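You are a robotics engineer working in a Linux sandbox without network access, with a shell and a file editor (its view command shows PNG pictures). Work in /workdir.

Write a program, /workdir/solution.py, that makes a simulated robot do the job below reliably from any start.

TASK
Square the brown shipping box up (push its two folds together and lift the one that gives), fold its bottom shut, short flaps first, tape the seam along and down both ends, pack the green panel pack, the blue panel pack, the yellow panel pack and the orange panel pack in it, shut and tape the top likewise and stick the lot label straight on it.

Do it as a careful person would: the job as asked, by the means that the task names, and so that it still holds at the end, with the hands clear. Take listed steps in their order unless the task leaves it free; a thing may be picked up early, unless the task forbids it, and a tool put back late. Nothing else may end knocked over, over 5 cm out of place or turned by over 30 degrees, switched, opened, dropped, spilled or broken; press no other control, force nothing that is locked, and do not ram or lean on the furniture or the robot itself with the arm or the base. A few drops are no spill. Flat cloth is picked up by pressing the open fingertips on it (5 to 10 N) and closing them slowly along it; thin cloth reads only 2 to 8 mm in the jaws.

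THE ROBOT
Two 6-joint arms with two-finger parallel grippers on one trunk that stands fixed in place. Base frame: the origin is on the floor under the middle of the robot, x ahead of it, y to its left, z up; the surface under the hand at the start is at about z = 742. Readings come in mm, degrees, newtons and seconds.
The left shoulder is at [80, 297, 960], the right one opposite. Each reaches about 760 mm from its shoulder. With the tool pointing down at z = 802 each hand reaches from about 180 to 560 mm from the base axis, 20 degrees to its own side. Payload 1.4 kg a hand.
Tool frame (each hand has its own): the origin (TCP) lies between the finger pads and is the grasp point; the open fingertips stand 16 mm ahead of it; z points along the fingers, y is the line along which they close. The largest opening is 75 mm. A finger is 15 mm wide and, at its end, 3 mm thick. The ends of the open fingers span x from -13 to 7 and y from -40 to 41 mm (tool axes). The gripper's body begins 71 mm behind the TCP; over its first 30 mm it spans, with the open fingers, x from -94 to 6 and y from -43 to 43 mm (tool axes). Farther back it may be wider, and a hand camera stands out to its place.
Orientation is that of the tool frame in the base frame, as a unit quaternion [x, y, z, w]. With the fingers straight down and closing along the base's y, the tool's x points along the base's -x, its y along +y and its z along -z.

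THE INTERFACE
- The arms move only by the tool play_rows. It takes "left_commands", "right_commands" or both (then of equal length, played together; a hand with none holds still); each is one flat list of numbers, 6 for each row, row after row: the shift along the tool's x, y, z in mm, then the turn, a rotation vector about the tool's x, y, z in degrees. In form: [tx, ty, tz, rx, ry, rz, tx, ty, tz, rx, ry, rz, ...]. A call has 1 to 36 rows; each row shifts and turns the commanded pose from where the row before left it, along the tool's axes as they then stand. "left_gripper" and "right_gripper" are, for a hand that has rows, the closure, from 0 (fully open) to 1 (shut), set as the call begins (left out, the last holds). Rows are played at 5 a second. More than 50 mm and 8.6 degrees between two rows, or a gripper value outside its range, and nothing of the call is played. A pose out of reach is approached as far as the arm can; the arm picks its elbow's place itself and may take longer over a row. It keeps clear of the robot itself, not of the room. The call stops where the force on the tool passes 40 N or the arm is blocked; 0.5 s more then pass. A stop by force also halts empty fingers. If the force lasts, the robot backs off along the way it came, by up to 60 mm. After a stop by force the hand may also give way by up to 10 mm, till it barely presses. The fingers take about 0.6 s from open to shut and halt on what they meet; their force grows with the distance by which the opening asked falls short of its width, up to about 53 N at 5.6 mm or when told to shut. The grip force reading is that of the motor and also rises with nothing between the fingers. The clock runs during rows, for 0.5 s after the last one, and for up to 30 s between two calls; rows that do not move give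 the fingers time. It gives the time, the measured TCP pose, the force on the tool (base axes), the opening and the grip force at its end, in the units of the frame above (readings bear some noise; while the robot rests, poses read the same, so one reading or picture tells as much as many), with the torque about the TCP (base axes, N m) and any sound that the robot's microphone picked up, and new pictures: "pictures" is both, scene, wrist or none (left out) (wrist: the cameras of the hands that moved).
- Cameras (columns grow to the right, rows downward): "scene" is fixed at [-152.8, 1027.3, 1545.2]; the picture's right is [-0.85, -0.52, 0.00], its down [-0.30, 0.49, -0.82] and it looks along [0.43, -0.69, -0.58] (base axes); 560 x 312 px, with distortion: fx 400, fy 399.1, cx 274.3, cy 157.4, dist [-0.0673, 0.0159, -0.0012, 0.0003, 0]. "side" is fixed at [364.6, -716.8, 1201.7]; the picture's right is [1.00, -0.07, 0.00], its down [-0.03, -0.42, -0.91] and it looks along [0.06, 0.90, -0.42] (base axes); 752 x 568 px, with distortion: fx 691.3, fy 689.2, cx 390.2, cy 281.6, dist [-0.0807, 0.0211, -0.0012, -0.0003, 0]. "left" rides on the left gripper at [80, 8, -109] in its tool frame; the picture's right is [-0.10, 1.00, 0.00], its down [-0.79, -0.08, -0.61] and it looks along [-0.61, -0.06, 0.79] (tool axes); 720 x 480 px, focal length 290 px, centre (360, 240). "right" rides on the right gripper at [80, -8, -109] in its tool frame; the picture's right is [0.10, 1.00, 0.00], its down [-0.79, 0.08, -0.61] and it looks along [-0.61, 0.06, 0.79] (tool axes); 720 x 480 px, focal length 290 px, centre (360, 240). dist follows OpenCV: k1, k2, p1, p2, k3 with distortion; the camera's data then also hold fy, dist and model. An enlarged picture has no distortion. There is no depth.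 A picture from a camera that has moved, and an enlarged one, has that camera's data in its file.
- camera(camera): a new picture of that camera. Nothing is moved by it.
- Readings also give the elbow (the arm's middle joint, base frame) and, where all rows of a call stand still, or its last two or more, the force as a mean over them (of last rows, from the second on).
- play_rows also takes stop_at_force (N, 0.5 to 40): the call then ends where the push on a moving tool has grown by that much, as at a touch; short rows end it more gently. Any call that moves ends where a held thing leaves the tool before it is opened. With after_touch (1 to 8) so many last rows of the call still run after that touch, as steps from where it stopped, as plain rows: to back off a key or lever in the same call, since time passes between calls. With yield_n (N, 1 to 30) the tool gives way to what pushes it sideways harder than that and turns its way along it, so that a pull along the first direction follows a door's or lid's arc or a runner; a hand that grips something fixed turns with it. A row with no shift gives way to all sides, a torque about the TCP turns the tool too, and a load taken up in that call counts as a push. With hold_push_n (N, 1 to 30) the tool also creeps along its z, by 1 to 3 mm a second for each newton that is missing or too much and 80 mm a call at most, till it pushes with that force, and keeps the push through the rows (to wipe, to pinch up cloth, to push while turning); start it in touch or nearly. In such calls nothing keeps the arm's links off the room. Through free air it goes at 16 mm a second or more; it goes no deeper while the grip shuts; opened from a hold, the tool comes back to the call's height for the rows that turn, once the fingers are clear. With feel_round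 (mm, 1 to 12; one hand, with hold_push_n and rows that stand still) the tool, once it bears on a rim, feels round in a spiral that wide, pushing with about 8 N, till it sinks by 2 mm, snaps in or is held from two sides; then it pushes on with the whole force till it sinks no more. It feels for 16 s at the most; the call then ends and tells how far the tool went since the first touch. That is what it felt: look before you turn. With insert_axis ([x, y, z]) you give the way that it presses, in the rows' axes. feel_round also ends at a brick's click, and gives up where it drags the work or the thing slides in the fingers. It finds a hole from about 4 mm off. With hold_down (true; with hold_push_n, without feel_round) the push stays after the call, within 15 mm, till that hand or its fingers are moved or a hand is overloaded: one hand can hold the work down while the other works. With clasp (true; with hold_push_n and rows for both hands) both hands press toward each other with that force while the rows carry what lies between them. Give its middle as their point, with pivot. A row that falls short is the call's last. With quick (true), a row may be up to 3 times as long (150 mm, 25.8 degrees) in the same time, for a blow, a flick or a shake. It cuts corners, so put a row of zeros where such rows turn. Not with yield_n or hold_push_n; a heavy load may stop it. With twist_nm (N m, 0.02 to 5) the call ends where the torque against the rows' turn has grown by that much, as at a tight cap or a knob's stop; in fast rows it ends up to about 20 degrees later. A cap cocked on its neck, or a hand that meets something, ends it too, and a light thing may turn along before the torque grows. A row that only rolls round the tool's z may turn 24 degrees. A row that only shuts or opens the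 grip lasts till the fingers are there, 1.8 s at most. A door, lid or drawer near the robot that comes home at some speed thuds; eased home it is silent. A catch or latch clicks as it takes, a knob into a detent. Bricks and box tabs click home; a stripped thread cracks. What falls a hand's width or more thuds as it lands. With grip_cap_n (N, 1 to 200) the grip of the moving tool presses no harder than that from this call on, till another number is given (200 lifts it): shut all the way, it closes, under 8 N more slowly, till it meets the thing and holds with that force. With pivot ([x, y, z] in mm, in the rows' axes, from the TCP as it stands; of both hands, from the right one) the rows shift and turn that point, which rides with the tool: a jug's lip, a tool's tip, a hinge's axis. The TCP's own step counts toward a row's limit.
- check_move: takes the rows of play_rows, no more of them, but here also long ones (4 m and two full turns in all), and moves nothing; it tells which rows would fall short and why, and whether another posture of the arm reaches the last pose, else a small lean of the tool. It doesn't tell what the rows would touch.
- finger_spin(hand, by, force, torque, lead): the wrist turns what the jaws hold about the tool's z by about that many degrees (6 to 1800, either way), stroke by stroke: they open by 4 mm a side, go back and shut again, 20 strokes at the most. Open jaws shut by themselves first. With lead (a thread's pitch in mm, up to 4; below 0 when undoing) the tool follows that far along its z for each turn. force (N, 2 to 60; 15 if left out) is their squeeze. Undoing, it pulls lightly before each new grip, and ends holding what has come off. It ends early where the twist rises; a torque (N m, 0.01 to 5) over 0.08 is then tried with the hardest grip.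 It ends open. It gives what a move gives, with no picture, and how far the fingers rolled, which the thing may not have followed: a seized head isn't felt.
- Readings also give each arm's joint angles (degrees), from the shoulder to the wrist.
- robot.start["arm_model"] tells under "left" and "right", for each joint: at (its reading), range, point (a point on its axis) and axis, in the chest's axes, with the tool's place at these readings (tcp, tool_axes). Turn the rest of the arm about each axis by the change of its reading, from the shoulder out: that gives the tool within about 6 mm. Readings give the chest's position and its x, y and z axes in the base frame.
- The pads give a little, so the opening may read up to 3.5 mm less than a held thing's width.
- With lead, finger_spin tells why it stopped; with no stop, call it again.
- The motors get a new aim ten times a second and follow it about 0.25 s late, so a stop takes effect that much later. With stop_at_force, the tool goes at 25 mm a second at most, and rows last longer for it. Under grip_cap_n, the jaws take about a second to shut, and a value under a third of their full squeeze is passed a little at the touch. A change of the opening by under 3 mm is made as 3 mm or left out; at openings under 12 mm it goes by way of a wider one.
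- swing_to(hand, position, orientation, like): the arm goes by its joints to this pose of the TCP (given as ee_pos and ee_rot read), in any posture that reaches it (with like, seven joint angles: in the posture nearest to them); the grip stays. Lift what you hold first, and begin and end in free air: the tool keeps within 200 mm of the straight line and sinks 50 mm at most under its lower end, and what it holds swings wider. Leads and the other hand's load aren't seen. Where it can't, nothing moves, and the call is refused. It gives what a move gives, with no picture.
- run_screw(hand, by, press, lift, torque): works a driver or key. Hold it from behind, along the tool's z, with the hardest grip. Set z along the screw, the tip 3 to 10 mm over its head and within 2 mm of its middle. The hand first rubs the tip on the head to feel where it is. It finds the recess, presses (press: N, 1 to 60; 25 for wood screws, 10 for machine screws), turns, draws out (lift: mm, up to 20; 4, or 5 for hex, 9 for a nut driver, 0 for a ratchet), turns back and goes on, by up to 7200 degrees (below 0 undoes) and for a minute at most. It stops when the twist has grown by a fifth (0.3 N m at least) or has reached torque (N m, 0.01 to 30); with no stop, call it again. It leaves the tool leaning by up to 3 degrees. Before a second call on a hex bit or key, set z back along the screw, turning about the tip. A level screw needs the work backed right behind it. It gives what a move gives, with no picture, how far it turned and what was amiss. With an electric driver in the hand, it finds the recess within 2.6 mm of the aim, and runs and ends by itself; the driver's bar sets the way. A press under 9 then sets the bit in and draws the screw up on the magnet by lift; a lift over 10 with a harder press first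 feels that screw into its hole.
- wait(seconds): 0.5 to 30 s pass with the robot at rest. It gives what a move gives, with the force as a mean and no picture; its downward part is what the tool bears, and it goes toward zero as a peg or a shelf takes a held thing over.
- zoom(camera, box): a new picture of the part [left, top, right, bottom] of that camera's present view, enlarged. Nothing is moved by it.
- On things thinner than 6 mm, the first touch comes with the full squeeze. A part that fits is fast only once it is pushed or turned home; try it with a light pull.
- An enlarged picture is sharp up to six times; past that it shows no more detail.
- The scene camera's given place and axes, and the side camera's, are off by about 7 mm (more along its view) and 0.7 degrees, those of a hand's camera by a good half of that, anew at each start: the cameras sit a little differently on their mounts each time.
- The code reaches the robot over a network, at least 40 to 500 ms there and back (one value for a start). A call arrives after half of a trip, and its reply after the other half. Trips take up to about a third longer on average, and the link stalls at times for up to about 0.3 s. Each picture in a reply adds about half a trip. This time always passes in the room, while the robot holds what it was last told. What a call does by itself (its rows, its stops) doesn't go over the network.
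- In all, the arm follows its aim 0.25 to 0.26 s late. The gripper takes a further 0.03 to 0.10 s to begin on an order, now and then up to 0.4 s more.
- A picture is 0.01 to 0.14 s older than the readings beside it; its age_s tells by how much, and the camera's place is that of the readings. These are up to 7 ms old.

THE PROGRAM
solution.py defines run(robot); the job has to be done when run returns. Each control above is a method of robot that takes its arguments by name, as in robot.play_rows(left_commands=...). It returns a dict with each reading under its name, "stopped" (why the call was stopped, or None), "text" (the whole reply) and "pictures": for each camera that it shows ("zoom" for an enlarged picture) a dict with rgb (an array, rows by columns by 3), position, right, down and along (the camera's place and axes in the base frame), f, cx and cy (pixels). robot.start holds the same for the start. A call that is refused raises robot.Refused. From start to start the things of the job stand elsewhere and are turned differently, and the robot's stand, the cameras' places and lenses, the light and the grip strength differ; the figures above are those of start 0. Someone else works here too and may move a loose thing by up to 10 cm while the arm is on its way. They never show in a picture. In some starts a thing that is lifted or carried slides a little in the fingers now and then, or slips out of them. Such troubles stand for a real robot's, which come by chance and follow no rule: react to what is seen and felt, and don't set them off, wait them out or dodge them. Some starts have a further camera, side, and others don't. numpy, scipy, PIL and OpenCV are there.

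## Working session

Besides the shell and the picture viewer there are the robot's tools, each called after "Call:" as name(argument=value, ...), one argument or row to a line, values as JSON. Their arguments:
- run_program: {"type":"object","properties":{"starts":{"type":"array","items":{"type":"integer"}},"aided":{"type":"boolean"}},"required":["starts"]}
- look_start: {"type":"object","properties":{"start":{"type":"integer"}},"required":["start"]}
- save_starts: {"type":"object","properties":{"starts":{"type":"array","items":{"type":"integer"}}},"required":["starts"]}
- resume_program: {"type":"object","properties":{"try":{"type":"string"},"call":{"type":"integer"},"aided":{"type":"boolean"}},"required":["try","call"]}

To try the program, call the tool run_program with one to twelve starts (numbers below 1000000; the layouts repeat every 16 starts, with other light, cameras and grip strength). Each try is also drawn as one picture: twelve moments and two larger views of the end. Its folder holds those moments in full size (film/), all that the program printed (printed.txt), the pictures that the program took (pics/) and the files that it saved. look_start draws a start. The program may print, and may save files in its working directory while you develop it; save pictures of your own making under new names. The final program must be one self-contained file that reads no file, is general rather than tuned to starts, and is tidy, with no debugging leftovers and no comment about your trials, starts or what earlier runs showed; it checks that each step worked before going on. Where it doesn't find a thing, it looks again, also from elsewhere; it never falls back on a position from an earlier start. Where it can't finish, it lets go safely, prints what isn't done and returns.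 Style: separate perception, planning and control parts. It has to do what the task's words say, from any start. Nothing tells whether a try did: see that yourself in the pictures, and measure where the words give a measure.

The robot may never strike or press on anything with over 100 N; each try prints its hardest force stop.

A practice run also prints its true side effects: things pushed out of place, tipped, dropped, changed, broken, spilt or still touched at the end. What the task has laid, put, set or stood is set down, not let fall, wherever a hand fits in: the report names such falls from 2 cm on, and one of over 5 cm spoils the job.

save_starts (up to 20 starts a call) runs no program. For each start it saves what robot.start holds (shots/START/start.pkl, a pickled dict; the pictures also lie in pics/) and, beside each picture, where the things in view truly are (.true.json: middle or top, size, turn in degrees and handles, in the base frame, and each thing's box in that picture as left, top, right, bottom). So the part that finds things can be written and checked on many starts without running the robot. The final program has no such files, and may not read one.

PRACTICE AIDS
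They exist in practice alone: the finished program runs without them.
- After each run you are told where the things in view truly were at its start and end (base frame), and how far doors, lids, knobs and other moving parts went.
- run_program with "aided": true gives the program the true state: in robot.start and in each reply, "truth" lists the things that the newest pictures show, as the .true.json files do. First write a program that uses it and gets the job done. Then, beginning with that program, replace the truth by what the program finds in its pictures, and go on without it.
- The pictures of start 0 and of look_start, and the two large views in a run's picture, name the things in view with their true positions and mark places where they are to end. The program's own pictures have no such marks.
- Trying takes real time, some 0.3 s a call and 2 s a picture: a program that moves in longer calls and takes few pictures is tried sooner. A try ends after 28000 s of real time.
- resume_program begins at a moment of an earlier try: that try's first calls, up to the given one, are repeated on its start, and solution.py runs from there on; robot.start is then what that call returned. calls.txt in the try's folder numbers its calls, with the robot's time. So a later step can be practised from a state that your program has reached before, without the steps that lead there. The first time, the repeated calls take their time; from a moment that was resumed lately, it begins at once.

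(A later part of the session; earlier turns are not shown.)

```bash
cd /workdir && wc -l src/*.py
```

```text
   131 src/10_geometry.py
   109 src/20_arm.py
   128 src/25_things.py
    97 src/30_view.py
   192 src/40_calibration.py
   130 src/45_fitting.py
   140 src/47_scene.py
   300 src/55_strokes.py
   124 src/60_clearance.py
   317 src/65_planner.py
   190 src/70_control.py
   188 src/80_worker.py
   465 src/90_job.py
  2511 total
```

```bash
cd /workdir && cat src/90_job.py
```

```text
# ======================================================================================
# Control: the job
# ======================================================================================


class Job(Worker):
    """The steps of the job; each one looks before it acts and checks what it has done."""

    def __init__(self, robot):
        super().__init__(robot)
        self.spot = self.room = self.gun_home = None
        self.packed = []

    def steps(self):
        return [('look the table over', self.survey), ('square the box up', self.square), ('stand it bottom up', self.stand_up),
                ('fold the bottom shut', self.fold_bottom), ('tape the bottom', self.tape), ('turn the box upright', self.flip),
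                *[('pack the %s panel pack' % colour, partial(self.pack, colour)) for colour in PACK_COLOURS],
                ('fold the top shut', self.fold_top), ('tape the top', self.tape), ('put the tape gun back', self.return_gun),
                ('stick the lot label on', self.label), ('take the hands clear', self.finish)]

    # ---- getting ready

    def calibrate(self):
        """Measures both arms' errors by viewing the still scene from many postures; gives the scene's points."""
        rig, postures = self.rig, np.array(CALIBRATION_POSTURES, float)
        for hand in sorted(HANDS, key=lambda hand: -SIDE[hand] * rig.tool(hand).p[1]):
            rig.arms[hand].errors[:] = 0
            rig.travel(hand, rig.arms[hand].forward(postures[0]), self.scene.blocks(), WIDEST)
        views = []
        for posture in postures:
            rig.sweep({hand: [posture] for hand in HANDS})
            views += rig.look(*HANDS)
        points, sound = calibrate_arms(rig.arms, views)
        if not sound:
            raise Setback('the arms could not be calibrated')
        return points

    def survey(self):
        self.scene.fixed = FURNITURE + [find_card(self.calibrate()), NOT_YET_SEEN[1]]
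        views = self.look_around()
        for name in self.scene:
            self.note(name, views)
        error = height_error(self.scene, views)
        for arm in self.rig.arms.values():
            arm.errors[8] -= error
        for view in views:
            view.place()
        for name in self.scene:
            self.find(name, views)
        self.scene.fixed, self.scene.table = self.scene.fixed[:-1], find_table(views)
        self.spot, self.room = self.plan.work_spot()
        self.gun_home = self.scene['tape gun'].pose

    def hand_for(self, colour):
        return 'left' if self.locate(colour).pose.p[1] > self.spot.p[1] else 'right'

    def take_pack(self, hand, colour, tilts):
        self.take(hand, colour, lambda thing: need(*self.plan.pack_grip(thing, hand, tilts), 'grip the %s' % title(colour), -10))

    def free_pack(self, hand, colour):
        """Pushes a pack away from whatever keeps the fingers from closing round it."""
        goal, motion = self.plan.freeing(self.scene[colour], hand)
        self.go(hand, motion.steps[0], 0)
        self.rig.move(hand, *motion.steps[1:], step=8)
        self.scene[colour].pose = goal
        self.face(hand, goal.p, heading(outward(hand, goal.p)), 230, 62)
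        self.find(colour, self.rig.look(hand))

    def move_pack(self, colour, room):
        """Sets a pack down out of the way, where it is easy to pick up."""
        hand = self.hand_for(colour)
        if self.plan.pack_grip(self.scene[colour], hand, ANY_TILT)[1] < -8:
            self.free_pack(hand, colour)
        self.take_pack(hand, colour, ANY_TILT)
        load = self.rig.loads[hand]
        grips = [load.grip, Pose(load.grip.p, axes(-EZ, load.grip.R[:, 0] * EX))]
        self.set_down(hand, self.plan.parking(load.thing, hand, grips, room, range(0, 360, 45)))

    def make_room(self, room):
        for name in self.plan.in_the_way(room):
            self.persist(self.turn_gun if name == 'tape gun' else partial(self.move_pack, name), np.vstack([room, self.room]))

    # ---- squaring the box up

    def square(self):
        """Opens the flat box and works its corners till they stay square."""
        box = self.see_box(sleeve(self.scene['box'].joints[0]))
        for height in (-1, -2.3, .2, -1.6, -.4, -3, -1, -2, 0):
            box, shift = self.lay_sleeve_out(box)
            if box.joints[0] < 5:
                self.part_folds(box.pose, height)
                box = self.see_box(sleeve(12))
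            else:
                self.raise_fold(box.pose, box.joints[0], shift)
                box = self.see_box(sleeve(88), box.pose @ Pose(EX * shift))
            if box.joints[0] > 82:
                return
        raise Failure('the box does not open')

    def lay_sleeve_out(self, box):
        """Draws the flat box to where both hands reach its folds, and clears the room round it."""
        for may_drag in (True, True, False):
            goal, shift, room = self.plan.squaring_plan(box.pose, self.spot, may_drag and box.joints[0] < 5)
            self.make_room(room)
            if goal is box.pose:
                return box, shift
            self.perform([Motion(hand, dragging_path(box.pose, goal, hand)) for hand in HANDS], 7)
            box = self.see_box(pose=goal)

    def part_folds(self, flat, height):
        """Pushes the folds together, harder and harder, and lifts the right one; that takes a push right on its crease."""
        rig = self.rig
        for hand, step in fold_pinch(flat, 2, 0, 12).items():
            self.go(hand, step.moved(EZ * 30), 0)
        self.confirm_box()
        height += self.feel_height(flat)

        def pinch(*how):
            left, right = fold_pinch(flat, *how).values()
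            return {'left': [left], 'right': [right.moved(EZ * height)]}

        def closing():
            return sum(rig.overshoot(hand) for hand in HANDS)
        rig.follow(pinch(2, 0, 12), step=7)
        rig.settle('right', .7)
        for force in (1, 5):
            rig.follow(pinch(2, force), step=4)
        slack = closing()
        for force in (8, 11, 14, 17, 20) if slack < 18 else ():
            rig.follow(pinch(30, force), step=4)
            if closing() > np.clip(slack, -4, 8) - 7:
                rig.follow(together([fold_raising(flat, angle, fold_lift) for angle in (50, 62)]), step=7)
                break
        rig.follow(together([fold_pinch(flat, 30, 2), fold_pinch(flat, 12, 0, 12)]), step=8)
        rig.follow({hand: [rig.target(hand).moved(EZ * 40)] for hand in HANDS})

    def feel_height(self, flat):
        """How much higher than expected the right fingertip finds the flat box's top."""
        rig = self.rig
        top = [fold_lift(flat @ Pose((-165, 0, 4.5 + above)), 2, -EZ * force) for above, force in ((20, 0), (0, 0), (0, 4))]
        rig.move('right', top[0])
        rig.move('right', *top[1:], step=6, rest=1)
        error = np.clip(-rig.overshoot('right'), -6, 6)
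        rig.move('right', top[0], fold_pinch(flat, 2, 0, 12)['right'].moved(EZ * 25))
        return error

    def raise_fold(self, flat, angle, shift):
        """Raises the right fold and bends the corners past square, so that they spring back to it."""
        strokes = squaring_strokes(flat, shift, angle)
        for hand, opening in zip(HANDS, (0, HOOK_OPENING)):
            self.go(hand, strokes['ready'][hand][0], opening)
        self.confirm_box()
        for name, stroke in strokes.items():
            self.rig.follow(stroke, step=14 if name == 'leave' else 8, rest=4 * (name == 'bend'))

    def stand_up(self):
        tube = self.see_box()
        if self.plan.both(self.plan.roll, tube.pose, self.spot, *MOVABLE)[1] < 0:
            goal = self.plan.rolling_start(tube.pose, self.spot)
            self.move_box(self.plan.align, goal, 'turn the sleeve')
            self.see_box(pose=goal)
        self.move_box(self.plan.roll, self.spot, 'stand the box up')
        standing = standing_box(UPTURNED_RIM, spread=6, variants=[partial(sleeve, 88)])
        if self.see_box(standing, at_height(self.spot, UPTURNED_RIM)) is not standing:
            raise Setback('the box has not stood up')
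        self.scene.put(standing_box(UPTURNED_RIM), standing.pose)

    def move_box(self, way, goal, what):
        motions = need(*self.plan.both(way, self.scene['box'].pose, goal, *MOVABLE), what, -6)
        self.make_room(np.vstack([self.plan.swept(motions), self.room]))
        self.perform(motions)

    def turn_box(self, yaw, tolerance):
        """Turns the standing box on the spot with a fingertip at each of two opposite corners."""
        for _ in range(ATTEMPTS):
            box = self.scene['box'].pose
            if abs(wrap(yaw - box.yaw)) < tolerance:
                return
            across = level((yaw + box.yaw) / 2 + 90)
            goal = flat_pose(box.p + across * np.clip((self.spot.p - box.p) @ across, -15, 15), yaw)
            motions, score = self.plan.both(self.plan.spin, box, goal)
            if score < 8:
                motions, score = max((motions, score), self.plan.both(self.plan.spin, box, flat_pose(box.p, yaw), ends=True),
                                     key=lambda plan: plan[1])
            self.perform(need(motions, score, 'turn the box'))
            self.see_box(pose=goal)

    def slide_box_back(self):
        self.turn_box(facing_robot(*self.scene['box'].pose.p[:2]).yaw, 8)
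        self.move_box(self.plan.shove, self.spot, 'slide the box back')
        return self.see_box(pose=at_height(self.spot, self.scene['box'].z))

    def box_on_spot(self):
        """Looks at the standing box, and slides it back to the work spot if it has strayed."""
        box = self.see_box()
        return self.slide_box_back() if at_height(self.spot, box.z).gap(box.pose)[0] > 45 else box

    def flip(self):
        self.turn_box(facing_robot(*self.see_box().pose.p[:2]).yaw, 4)
        if self.plan.both(self.plan.flip, self.scene['box'].pose, self.spot, *MOVABLE)[1] < 0:
            self.slide_box_back()
        self.move_box(self.plan.flip, self.spot, 'turn the box over')
        box = self.see_box(standing_box(UPRIGHT_RIM), at_height(self.spot, UPRIGHT_RIM)).pose
        if (tape_contrasts(at_height(box, UPTURNED_RIM), self.rig.look(*HANDS))[:9] > 2 * TAPE_CONTRAST).all():
            self.scene.put(standing_box(UPTURNED_RIM, 90, 90), at_height(box, UPTURNED_RIM))
            raise Setback('the box has not turned over')

    # ---- folding flaps

    def crease(self, box, hands, start, top):
        """Bends short flaps far down into the box, so that they spring back to about level."""
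        rig = self.rig
        rig.follow({hand: [short_flap(box, hand, a, force=np.clip((a - start) / 5, 0, 4.5) if start < 90 else 4.5)
                           for a in [*range(start, top, 10), top]] for hand in hands}, step=10, rest=3)
        rig.follow({hand: [short_flap(box, hand, a) for a in range(top - 10, 55, -10)]
                    + [short_flap(box, hand, 55, 60), short_flap(box, hand, 10, 100)] for hand in hands}, step=14)

    def fold_long(self, box, hands):
        """Folds long flaps down, the near one ahead, pressing as hard as each crease asks; tells whether they went."""
        rig, at = self.rig, partial(long_flap, box.pose)
        angles = {hand: box.joints[4 if hand == 'left' else 3] for hand in hands}
        forces = dict.fromkeys(hands, 5.5)
        for hand in hands:
            self.go(hand, at(hand, angles[hand] - 10, 0, 95), FLAP_OPENING[hand])
        rig.follow({hand: [at(hand, angles[hand] - 10)] for hand in hands}, step=10)
        for _ in range(20):
            limits = {'left': angles.get('right', 90) / 1.3 if angles.get('right', 90) < 80 else 90, 'right': angles.get('left', 90) * 1.3}
            aims = {hand: min(angles[hand] + 13, limits[hand] + 13, 90) for hand in hands}
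            rig.follow({hand: [at(hand, aims[hand], forces[hand])] for hand in hands}, step=8)
            for hand in hands:
                lag = -rig.overshoot(hand)
                angles[hand], forces[hand] = aims[hand] - lag, forces[hand] + lag / 7
            if max(angles[hand] - aims[hand] for hand in hands) > 30 or max(forces.values()) > 13:
                break
            if min(angles.values()) > 75:
                rig.follow({hand: [at(hand, 90, forces[hand] + 1)] for hand in hands}, step=8, rest=2)
                return True
        rig.follow({hand: [at(hand, min(aims[hand], 45), radius=80), at(hand, 0, radius=110)] for hand in hands}, step=12)
        return False

    def let_flaps_go(self, box):
        self.rig.follow({hand: [long_flap(box, hand, a, max(0, a - 48) / 7) for a in range(90, 29, -10)]
                         + [long_flap(box, hand, 30, 0, 95, 70)] for hand in HANDS}, step=10)
        if self.see_box(standing_box(box.p[2], 80, 48)).joints[3:].min() < 35:
            raise Setback('a long flap has not stayed folded')

    def fold_bottom(self):
        box = self.box_on_spot()
        if box.joints[3:].max() < 20:
            for hand in HANDS:
                self.go(hand, short_flap(box.pose, hand, -30, 55), 0)
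            self.confirm_box()
            self.crease(box.pose, HANDS, -10, 166)
            box = self.see_box(standing_box(UPTURNED_RIM, 85, 0))
        if not self.fold_long(box, HANDS):
            raise Setback('the long flaps are blocked')
        self.let_flaps_go(box.pose)

    def fold_top(self):
        """The packs leave room to crease the right short flap only; the left one is held down till a long flap covers it."""
        rig, box = self.rig, self.box_on_spot()
        at = {'left': partial(short_flap, box.pose, 'left', aside=28), 'right': partial(short_flap, box.pose, 'right')}
        short_first = box.joints[3:].max() < 20
        if short_first:
            for hand in HANDS:
                self.go(hand, at[hand](-30, 55), 0)
            self.confirm_box()
            rig.follow({hand: [at[hand](a, force=np.clip(a / 5, 0, 4.5)) for a in range(-10, 91, 10)] for hand in HANDS}, step=10)
            rig.move('left', at['left'](96, 40, 5, 19), at['left'](96, 40, 14, 19), step=8)
            self.crease(box.pose, ['right'], 100, 166)
            rig.move('left', at['left'](96, 40, 0, 25), at['left'](96, 60, 0, 30), at['left'](96, 60, 19, 30), step=8)
        if not self.fold_long(box, ['right']):
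            raise Setback('the near flap is blocked')
        rig.move('right', *[long_flap(box.pose, 'right', 90, force, 38, 17) for force in (8, 19)], step=8)
        if short_first:
            rig.move('left', at['left'](90, 60, 0, 30), at['left'](60, 80, 0, 30), at['left'](10, 110), step=12)
        if not self.fold_long(box, ['left']):
            raise Setback('the far flap is blocked')
        self.let_flaps_go(box.pose)

    # ---- packing

    def pack(self, colour):
        rig, hand = self.rig, self.hand_for(colour)
        if self.plan.pack_grip(self.scene[colour], hand, UPRIGHT)[1] < 0:
            self.move_pack(colour, self.room)
        self.take_pack(hand, colour, UPRIGHT)
        box = self.see_box().pose
        x, y, layer = PACK_SLOTS[len(self.packed)]
        slot = x, y, MAT_Z + 2 * BOARD + layer * self.packed[-2].bulk[0][0][2] if layer else MAT_Z + 2 * BOARD

        def way_in():
            self.check_load(hand)
            return need(*self.plan.packing(box, hand, rig.loads[hand], slot), 'reach into the box').steps
        entry, *inside = way_in()
        self.go(hand, entry, then=inside)
        *way, low, standing = way_in()
        rig.move(hand, *way, step=12)
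        rig.settle(hand)
        rig.move(hand, low, step=9)
        rig.move(hand, standing, step=4)
        thing, place = rig.loads[hand].thing, rig.tool(hand) @ rig.loads[hand].grip.inv()
        if rig.tool(hand).p[2] - standing.pose.p[2] > 15:
            rig.move(hand, *way[::-1], step=12)
            raise Setback('the %s does not go down' % title(colour))
        self.release(hand, rig.opening(hand) + 9)
        rig.move(hand, *way[::-1], step=15)
        if not shows_pack(*rig.look(hand), thing, place):
            raise Setback('the %s is not seen in the box' % title(colour))
        self.packed.append(self.scene.pop(colour))

    # ---- taping

    def turn_gun(self, room):
        """Lays the gun out of the way, turned so that the wrist can take it in its working grip."""
        self.take('right', 'tape gun', self.plan.carry_grip)
        load = self.check_gun()
        self.set_down('right', self.plan.parking(load.thing, 'right', [load.grip, WORK_GRIP], room, (76, 90, 104, -76, -90, -104)))

    def tape(self):
        self.box_on_spot()
        self.turn_box(TAPING_YAW, 7)
        gun = self.locate('tape gun')
        if self.plan.gripping(gun, gun.pose, 'right', WORK_GRIP) < 3:
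            self.persist(self.turn_gun, self.room)
        self.take('right', 'tape gun', lambda gun: WORK_GRIP)
        self.rig.move('right', (gun.source @ WORK_GRIP).moved(EZ * GUN_LIFT), step=15)
        self.check_gun()
        box = self.see_box().pose
        self.lay_tape(box)
        self.set_down('right', gun.source)
        views = self.watch_box((box.yaw - 10, box.yaw + 140))
        box = self.find('box', views)
        self.face('right', box.pose @ (HALF_LENGTH, 0, -28), box.pose.yaw + 160, 230, 40)
        if box.joints[3:].min() < 78 or (tape_contrasts(box.pose, views + self.rig.look('right')) < TAPE_CONTRAST).any():
            raise Setback('the tape does not run all along the seam and down both ends')

    def check_gun(self):
        if not self.check_load('right'):
            raise Setback('the tape gun has slid in the fingers')
        return self.rig.loads['right']

    def lay_tape(self, box):
        """Rolls tape up the right end, along the seam and down the left end, while the left hand holds the flaps and the box."""
        rig = self.rig
        steady = need(*self.plan.steadying(box, rig.loads['right']), 'hold the box for taping').steps
        self.go('right', taping_strokes(box, rig.loads['right'].grip)['ready'][0])
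        self.check_gun()
        self.go('left', seam_hold(box, 80), WIDEST)
        rig.move('left', seam_hold(box, 45), seam_hold(box, 30, 11), seam_hold(box, 0, 11), step=8, rest=2)
        rig.grip('left', 30)
        self.scene.put(standing_box(box.p[2], 90, 90, 10), box)
        strokes = taping_strokes(box, self.check_gun().grip)
        self.roll_on(strokes['up'])
        self.roll_on(strokes['over'])
        rig.move('left', seam_hold(box), seam_hold(box, 30), step=12)
        self.go('left', steady[0], 0)
        rig.move('left', *steady[1:], step=8)
        rig.move('right', *strokes['along'], step=8)
        self.roll_on(strokes['down'] + strokes['cut'])
        rig.move('left', *steady[1::-1], step=12)
        rig.travel('left', self.rest_pose('left'), self.scene.blocks())
        rig.move('right', *strokes['off'], step=14)

    def roll_on(self, stroke):
        """Presses the roller on where the stroke begins to press, and shifts the rest to where the surface is felt to be."""
        rig = self.rig
        pressed = next(k for k, step in enumerate(stroke) if step.push.any()) + 2
        rig.move('right', *stroke[:pressed], step=8)
        beyond = rig.overshoot('right')
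        if beyond > 20:
            raise Setback('the roller finds nothing to press on')
        felt = unit(stroke[pressed].push) * np.clip(beyond, -5, 8)
        rig.move('right', *[step.moved(felt) for step in stroke[pressed:]], step=8)

    def return_gun(self):
        if moved_much(self.gun_home, self.locate('tape gun').pose, 15, 8):
            self.take('right', 'tape gun', lambda gun: self.plan.carry_grip(gun, self.gun_home))
            self.check_gun()
            if moved_much(self.gun_home, self.set_down('right', self.gun_home).pose, 25, 12):
                raise Setback('the tape gun does not lie where it lay')

    # ---- labelling

    def label(self):
        rig, box = self.rig, self.see_box().pose
        if not rig.loads['left']:
            self.peel_label(box)
        place, pitch = need(*self.plan.label_place(box, rig.loads['left'].grip), 'lay the label on')
        over, *lowering = label_lowering(place, pitch)
        self.square_label(over)
        self.press_label_on(place, [pose @ rig.loads['left'].grip for pose in lowering])
        views = self.watch_box()
        stuck = fit_shape(self.scene['lot label'].shape, views, place)
        if not stuck.sound() or abs(wrap(stuck.pose.yaw - self.find('box', views).pose.yaw, 90)) > 8:
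            raise Failure('the label does not lie straight on the box')

    def peel_label(self, box):
        rig, where = self.rig, self.scene['lot label'].pose.p
        self.face('left', where, heading(outward('left', where)), 230, 62)
        label = self.find('lot label', rig.look('left'))
        bearing, way, tilt = need(*self.plan.label_pinch(label, box), 'take the label')
        ready, pinch, *off = peeling_path(label.pose, label_grip(bearing, way, tilt))
        self.go('left', ready, LABEL_OPENING)
        rig.settle('left')
        rig.move('left', pinch, step=8)
        rig.settle('left')
        rig.grip('left', 0)
        rig.move('left', *off, step=6)
        rig.loads['left'] = Load(label, label_grip(bearing, way))

    def square_label(self, over):
        """Brings the label to this pose over its place, as the right camera sees it from above."""
        rig, label = self.rig, self.scene['lot label']
        self.go('left', over @ rig.loads['left'].grip)
        self.face('right', over.p, over.yaw - 130, 220, 72)
        for _ in range(2):
            grip = rig.loads['left'].grip
            twist = label_twist(label, rig.look('right'), rig.tool('left') @ grip.inv())
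            rig.loads['left'] = twist and Load(label, twist.inv() @ grip)
            if not twist:
                raise Setback('the label is not in the fingers')
            rig.move('left', over @ rig.loads['left'].grip, step=8)
            rig.settle('left')

    def press_label_on(self, place, lowering):
        rig, laid = self.rig, lowering[-1]
        rig.move('left', *lowering, step=5)
        rig.loads['left'] = None
        R = need(*self.plan.dabbing(place, rig.spheres('left')), 'press the label on', -15)
        first = label_dab(place, R, 25)
        self.go('right', first[0], 0)
        rig.move('right', *first[1:4], step=8)
        rig.grip('left', 8)
        rig.move('left', backed(laid, 15), step=4)
        rig.move('left', backed(laid, 45), backed(laid, 60, 36), step=10)
        self.go('left', self.rest_pose('left'))
        rig.move('right', *first[4:], *label_dab(place, R, 0), *label_dab(place, R, -30), step=8)

    def finish(self):
        for hand in HANDS:
            self.go(hand, self.rest_pose(hand))

    def give_up(self):
        """Sets down what the hands hold and takes them out of the way."""
        self.recover()
        if self.rig.loads['left']:
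            self.go('left', (self.scene['lot label'].pose @ self.rig.loads['left'].grip).moved(EZ * 15))
            self.release('left', LABEL_OPENING)
        self.finish()


def run(robot):
    job = Job(robot)
    steps = job.steps()
    try:
        while steps:
            job.persist(steps[0][1])
            steps.pop(0)
    except Failure as failure:
        print('Stopped because %s. Not done: %s.' % (failure, '; '.join(name for name, _ in steps)))
        try:
            job.persist(job.give_up)
        except Failure as failure:
            print('The hands could not be cleared because %s.' % failure)
```

```bash
cd /workdir && cat src/80_worker.py src/70_control.py
```

```text
# ======================================================================================
# Control: looking, picking up and setting down
# ======================================================================================

ATTEMPTS = 6


def moved_much(before, after, distance=10, angle=6):
    return (before.gap(after) > vec(distance, angle)).any()


class Worker:
    """The robot's basic skills."""

    def __init__(self, robot):
        self.rig, self.scene = Rig(robot), Scene()
        self.plan = Planner(self.rig.arms, self.scene)

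    def persist(self, action, *arguments):
        """Does something, backing off and starting anew after each setback."""
        for attempt in range(ATTEMPTS):
            try:
                if attempt:
                    self.recover()
                return action(*arguments)
            except Setback as setback:
                if attempt == ATTEMPTS - 1:
                    raise
                print('Trying again: %s.' % setback)

    def recover(self):
        """Takes the hands off whatever they touch, and sets a pack or the gun back where it was taken from."""
        rig, paths = self.rig, {}
        for hand in HANDS:
            tool = rig.tool(hand)
            ways = [tool.moved(EZ * up - tool.R[:, 2] * back) for up, back in ((15, 35), (35, 10), (0, 35), (0, 15), (0, 0))]
            motions = [Motion(hand, [way], rig.opening(hand), rig.loads[hand]) for way in ways]
            paths[hand] = [tool] + self.plan.choose(motions, self.plan.space(spheres=rig.spheres(OTHER[hand])))[0].steps
        rig.follow(paths, step=10)
        for hand, load in rig.loads.items():
            if load and load.thing.name in MOVABLE:
                if rig.opening(hand) < 12:
                    rig.loads[hand] = None
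                else:
                    self.set_down(hand, load.thing.source)

    def go(self, hand, goal, opening=None, then=()):
        """Takes a hand to a pose; the other hand first makes way for that and for the waypoints that follow."""
        rig, other = self.rig, OTHER[hand]
        there = self.plan.swept([Motion(hand, [goal, *then], WIDEST, rig.loads[hand])])
        pressing = rig.last[other] and rig.last[other].push.any()
        if not pressing and not rig.loads[other] and apart(there, rig.spheres(other)) < (30 if then else 5):
            rig.travel(other, self.rest_pose(other), self.scene.blocks())
        rig.travel(hand, goal, self.scene.blocks(), opening)

    def rest_pose(self, hand):
        return self.rig.arms[hand].pose_at(vec(*SURVEY_POSTURES[0]))

    def perform(self, motions, step=10):
        """Brings both hands to the box and leads them through their motions together."""
        for motion in motions:
            self.go(motion.hand, motion.steps[0], motion.opening)
        self.confirm_box()
        self.rig.follow({motion.hand: motion.steps[1:] for motion in motions}, step=step)

    # ---- looking

    def look_around(self, aside=0):
        """Views of the whole table from both hands."""
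        rig, views = self.rig, []
        for posture in np.array(SURVEY_POSTURES, float) - (aside, 0, 0, 0, 0, aside):
            for hand in HANDS:
                pose = rig.arms[hand].forward(posture)
                space = self.plan.space(spheres=rig.spheres(OTHER[hand]))
                if not rig.loads[hand] and self.plan.rate(Motion(hand, [pose], WIDEST), space=space) > -30 \
                        and space.clearance(rig.body(hand, WIDEST), posture) > 10:
                    rig.travel(hand, rig.arms[hand].pose_at(posture), self.scene.blocks(), WIDEST)
                    views += rig.look(hand)
        return views

    def note(self, name, views):
        """Updates a thing's place from these views; gives the thing if they show it."""
        found = recognise(self.scene[name], views) if views else None
        if not found:
            return None
        thing, sighting = found
        thing.joints = sighting.joints
        return self.scene.put(thing, at_height(sighting.pose, thing.z))

    def find(self, name, views=()):
        """Finds a thing in these views, or else by looking around from several places."""
        thing = self.note(name, views) or self.note(name, self.look_around()) or self.note(name, self.look_around(25))
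        if not thing:
            raise Setback('the %s is not to be seen' % title(name))
        return thing

    def face(self, hand, point, bearing, *standoff):
        """Points a hand's camera at a place."""
        space = self.plan.space(spheres=self.rig.spheres(OTHER[hand]))
        self.go(hand, self.plan.viewpoint(hand, point, bearing, space, *standoff), WIDEST)

    def watch_box(self, bearings=(-60, 60)):
        """Views of the box from each free hand."""
        middle = self.scene['box'].blocks()[0].pose.p
        hands = [hand for hand in HANDS if not self.rig.loads[hand]]
        for hand in hands:
            self.face(hand, middle, bearings[HANDS.index(hand)])
        return self.rig.look(*hands)

    def see_box(self, form=None, pose=None):
        """Looks at the box, which is expected to have this form and pose."""
        self.scene.put(form or self.scene['box'], pose or self.scene['box'].pose)
        return self.find('box', self.watch_box())

    def confirm_box(self):
        """A last look from where the hands are, to make sure that the box and the things round it are where they expect them."""
        box, views = self.scene['box'], self.rig.look(*HANDS)
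        sighting = fit_shape(Shape(box.shape.layers, box.joints, box.shape.spreads), views, box.pose, tolerance=7)
        if sighting.share < .5 or sighting.sound() and moved_much(box.pose, sighting.pose, 18, 8):
            self.note('box', views)
            raise Setback('the box has moved')
        if self.keep_track(views):
            raise Setback('something has been moved')

    def keep_track(self, views):
        """Notes the packs and the gun where these views show them shifted; tells whether any is."""
        things = [thing for name, thing in self.scene.items() if name in MOVABLE and thing.pose]
        places = [(thing, moved_to(thing, views)) for thing in things]
        return any([self.scene.put(thing, place) for thing, place in places if place])

    # ---- picking up and setting down

    def locate(self, name):
        return self.scene[name] if self.scene[name].pose else self.find(name)

    def take(self, hand, name, choose_grip):
        """Grips a thing where a last look from above finds it, and lifts it."""
        rig, thing, (opening, force) = self.rig, self.locate(name), HANDLING[name]
        for _ in range(ATTEMPTS):
            grip, expected = choose_grip(thing), thing.pose
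            above = self.plan.hover(hand, expected @ grip, (75, 55))
            self.go(hand, above, opening)
            views = rig.look(hand)
            thing = self.find(name, views)
            if not self.keep_track(views) and not moved_much(expected, thing.pose) and not moved_much(above, rig.target(hand)):
                break
        else:
            raise Setback('the %s does not stay put' % title(name))
        tool = thing.pose @ grip
        rig.move(hand, withdrawn(tool, 38), step=12, openings={hand: self.plan.opening(hand, thing, tool)})
        rig.settle(hand)
        rig.shift(hand, tool.p - withdrawn(tool, 38).p, step=9)
        rig.settle(hand, goal=tool)
        rig.grip(hand, 0, 5, grip_cap_n=force)
        if abs(rig.opening(hand) - thing.bulk[0][0][1] + 1) > 6 or rig.tool(hand).gap(tool)[0] > 10:
            rig.grip(hand, opening, grip_cap_n=200)
            rig.move(hand, above)
            raise Setback('the grip on the %s missed' % title(name))
        rig.loads[hand], thing.source, thing.pose = Load(thing, grip), thing.pose, None
        self.check_load(hand)
        rig.move(hand, tool.moved(EZ * 55), step=9)

    def check_load(self, hand):
        """Notes how the held thing lies between the fingers; tells whether it is seen to sit properly."""
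        rig, load = self.rig, self.rig.loads[hand]
        grip = seen_grip(load.thing, load.grip, *rig.look(hand))
        rig.loads[hand] = Load(load.thing, grip or load.grip)
        return bool(grip)

    def release(self, hand, opening):
        self.rig.last[hand], self.rig.loads[hand] = Step(self.rig.target(hand)), None
        self.rig.shift(hand, 0 * EZ)
        self.rig.grip(hand, opening, grip_cap_n=200)

    def set_down(self, hand, place):
        """Sets the held thing down on the table, and sees that it lies there."""
        rig, thing = self.rig, self.rig.loads[hand].thing
        self.go(hand, self.plan.hover(hand, place @ rig.loads[hand].grip, (55,) if thing.name in PACK_COLOURS else (110, 80, 55)))
        self.check_load(hand)
        tool = place @ rig.loads[hand].grip
        rig.move(hand, tool.moved(EZ * 40), tool.moved(EZ * 8), step=10)
        rig.move(hand, tool.moved(-EZ), step=4)
        self.release(hand, HANDLING[thing.name][0])
        self.scene.put(thing, place)
        rig.move(hand, withdrawn(tool, 55), step=15)
        return self.find(thing.name, rig.look(hand))


# ======================================================================================
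# Control: moving the hands
# ======================================================================================

ROWS_PER_CALL = 36


class Rig:
    """Moves the hands by their true poses and keeps the latest readings."""

    def __init__(self, robot):
        self.robot, self.reading = robot, robot.start
        self.arms = {hand: Arm(hand) for hand in HANDS}
        self.aim = {hand: self.read_pose(hand) for hand in HANDS}
        self.last = dict.fromkeys(HANDS)
        self.loads = dict.fromkeys(HANDS)
        self.unsure = dict.fromkeys(HANDS, False)

    def read_pose(self, hand):
        return Pose(self.reading[hand + '_ee_pos'], Rotation.from_quat(self.reading[hand + '_ee_rot']).as_matrix())

    def angles(self, hand):
        return np.array(self.reading[hand + '_joint angles'])[[0, 1, 3, 4, 5, 6]]

    def asked(self, hand):
        return self.arms[hand].inverse(self.aim[hand])[0]

    def opening(self, hand):
        return self.reading[hand + '_width']

    def force(self, hand):
        return np.array(self.reading.get(hand + '_mean force') or self.reading[hand + '_force'])

    def torques(self, hand):
        """Outside torques on the joints, from how far the motors trail their command."""
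        return np.clip((self.angles(hand) - self.asked(hand)) / JOINT_GIVE, -3, 3)

    def tool(self, hand):
        """Where the tool truly is."""
        return self.arms[hand].correction(self.angles(hand), self.torques(hand)) @ self.read_pose(hand)

    def weight(self, hand):
        return Step(None).forces(self.loads[hand])

    def target(self, hand):
        """The true pose that the present command stands for."""
        return self.last[hand].pose if self.last[hand] else self.arms[hand].pose_at(self.asked(hand), self.weight(hand))

    def angles_for(self, hand, goal):
        step = as_step(goal)
        return self.arms[hand].angles_for(step.pose, step.forces(self.loads[hand]))

    def look(self, *hands):
        """New pictures from these hands' cameras, once they have come to rest."""
        self.play({hand: [self.aim[hand]] for hand in hands}, pictures='wrist')
        return [View(self.reading['pictures'][hand], self.arms[hand], self.angles(hand), self.opening(hand), self.torques(hand),
                     Body(self.arms[OTHER[hand]], self.opening(OTHER[hand])).spheres(self.angles(OTHER[hand]))) for hand in hands]

    def call(self, control, **arguments):
        try:
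            self.reading = getattr(self.robot, control)(**arguments)
        except self.robot.Refused as refusal:
            self.last = dict.fromkeys(HANDS)
            raise Setback('a move was refused (%s)' % refusal) from refusal

    def play(self, commands, openings=None, **options):
        """Plays commanded poses, one a row; tells whether a touch that was asked for ended them."""
        count = max(map(len, commands.values()))
        commands = {hand: poses + poses[-1:] * (count - len(poses)) for hand, poses in commands.items()}
        for first in range(0, count, ROWS_PER_CALL):
            parts = {hand: [self.aim[hand]] + poses[first:first + ROWS_PER_CALL] for hand, poses in commands.items()}
            arguments = {hand + '_gripper': 1 - float(mm) / WIDEST for hand, mm in (openings or {}).items() if mm is not None}
            for hand, poses in parts.items():
                steps = [a.inv() @ b for a, b in zip(poses, poses[1:])]
                arguments[hand + '_commands'] = [float(x) for step in steps for x in (*step.p, *to_rotvec(step.R))]
            self.call('play_rows', **arguments, **options)
            self.aim.update({hand: poses[-1] for hand, poses in parts.items()})
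            short = [hand for hand in parts if self.reading['stopped'] or hand + ' hand out of reach' in self.reading['text']]
            for hand in short:
                self.aim[hand], self.last[hand], self.unsure[hand] = self.aim_after_stop(hand, parts[hand]), None, True
                if re.search(hand + ' hand.*left the tool', self.reading['stopped'] or ''):
                    self.loads[hand] = None
            if short and self.reading['stopped'] and 'stop_at_force' in options:
                return True
            if short:
                raise Setback('a move was ' + (self.reading['stopped'] or 'out of reach').split(';')[0])
        return False

    def aim_after_stop(self, hand, poses):
        """A touch leaves the command on the rows' line, as far along as the tool got; other stops leave it at the tool."""
        if not self.reading['stopped']:
            arm, q = self.arms[hand], self.angles(hand)
            return arm.forward(q - JOINT_GIVE * arm.torques(q, self.weight(hand)))
        if 'now the measured one' in self.reading['stopped']:
            return self.read_pose(hand)
        named = re.search(r'row (\d+)', self.reading['stopped'])
        last = min(int(named.group(1)), len(poses) - 1) if named else len(poses) - 1
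        first = max(last - 3, 0) if named else 0
        line = [poses[i].blend(poses[i + 1], part) for i in range(first, last) for part in np.linspace(0, 1, 11)]
        now = self.read_pose(hand)
        return min(line[::-1] or poses[:1], key=lambda pose: np.hypot(*(pose.gap(now) * vec(1, 3))))

    def resync(self, hand):
        """In free air: makes the robot's commanded pose the known one again."""
        aim, self.unsure[hand] = self.aim[hand], False
        self.call('swing_to', hand=hand, position=aim.p.tolist(), orientation=Rotation.from_matrix(aim.R).as_quat().tolist(),
                  like=list(self.reading[hand + '_joint angles']))

    def follow(self, paths, openings=None, step=30, spin=6, rest=0, **options):
        """Leads the hands through their waypoints together, `step` mm and `spin` degrees a row at most."""
        at = {hand: self.last[hand] or Step(self.target(hand)) for hand in paths}
        drift = {hand: self.asked(hand) - self.angles_for(hand, at[hand])[0] for hand in paths}
        commands = {hand: [] for hand in paths}
        for i in range(max(map(len, paths.values()))):
            to = {hand: as_step(path[min(i, len(path) - 1)]) for hand, path in paths.items()}
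            count = 1
            for hand in paths:
                now, then = (commands[hand] or [self.aim[hand]])[-1], self.arms[hand].forward(self.angles_for(hand, to[hand])[0])
                count = max(count, int(np.ceil(np.max(now.gap(then) / vec(step, spin)))))
            for hand in paths:
                for part in np.arange(1, count + 1) / count:
                    q = self.angles_for(hand, at[hand].blend(to[hand], part))[0] + drift[hand] * (1 - part) * (i == 0)
                    commands[hand].append(self.arms[hand].command(q))
            at = to
        self.last.update(at)
        return self.play({hand: poses + poses[-1:] * rest for hand, poses in commands.items()}, openings, **options)

    def move(self, hand, *waypoints, **options):
        return self.follow({hand: waypoints}, **options)

    def shift(self, hand, by, **options):
        return self.move(hand, self.target(hand).moved(by), **options)

    def grip(self, hand, opening, rows=3, **options):
        self.play({hand: [self.aim[hand]] * rows}, {hand: opening}, **options)

    def overshoot(self, hand):
        """How far the pressing point of the tool lies beyond its intended place, along its push."""
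        step = self.last[hand]
        return (self.tool(hand) @ step.at - step.pose @ step.at) @ unit(step.push)

    def sweep(self, routes, openings=None, pace=1.0):
        """Leads the arms by their joints through lists of joint angles."""
        commands = {}
        for hand, route in routes.items():
            if self.unsure[hand]:
                self.resync(hand)
            arm = self.arms[hand]
            commands[hand], at, self.last[hand] = [], self.asked(hand), None
            for q in route:
                probe = [arm.command(at + (q - at) * part) for part in np.linspace(0, 1, 21)]
                count = int(np.ceil(max(1, 20 * np.max([a.gap(b) / vec(42, 8) / pace for a, b in zip(probe, probe[1:])]))))
                commands[hand] += [arm.command(at + (q - at) * (k + 1) / count) for k in range(count)]
                commands[hand] += commands[hand][-1:] * (q is not route[-1])
                at = q
        self.play(commands, openings)

    def body(self, hand, opening=None):
        return Body(self.arms[hand], self.opening(hand) if opening is None else opening, self.loads[hand] and self.loads[hand].spheres)

    def spheres(self, hand):
        return self.body(hand).spheres(self.angles(hand))

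    def travel(self, hand, goal, blocks, opening=None):
        """Takes a hand through free air to a pose, clear of the blocks and of the other arm."""
        arm, pose, space = self.arms[hand], as_step(goal).pose, Space(blocks, self.spheres(OTHER[hand]))
        ends = arm.angles_for(self.target(hand))[0], arm.angles_for(pose)[0]
        before = self.opening(hand)
        after = before if opening is None else opening
        tight = abs(after - before) > 8 and min(space.clearance(self.body(hand, max(before, after)), q) for q in ends) < 12
        if tight and after < before:
            self.grip(hand, after, 2)
        route = find_route(self.body(hand, min(before, after) if tight else max(before, after)), space, *ends)
        route = [q - JOINT_GIVE * arm.torques(q, self.weight(hand)) for q in route[:-1]] + [self.angles_for(hand, pose)[0]]
        self.sweep({hand: route}, None if tight else {hand: opening}, .7 if self.loads[hand] else 1)
        if self.tool(hand).gap(pose)[0] > 25:
            raise Setback('something holds the %s arm back' % hand)
        if tight and after > before:
            self.grip(hand, after, 2)

    def settle(self, hand, tolerance=1.0, goal=None):
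        """Nudges a resting hand until it is truly where it was sent."""
        goal = goal or self.target(hand)
        for _ in range(2):
            tool, target = self.tool(hand), self.target(hand)
            if not tolerance < np.max(tool.gap(goal) / vec(1, .7)) < 10:
                break
            self.move(hand, Pose(target.p + goal.p - tool.p, goal.R @ tool.R.T @ target.R))
```

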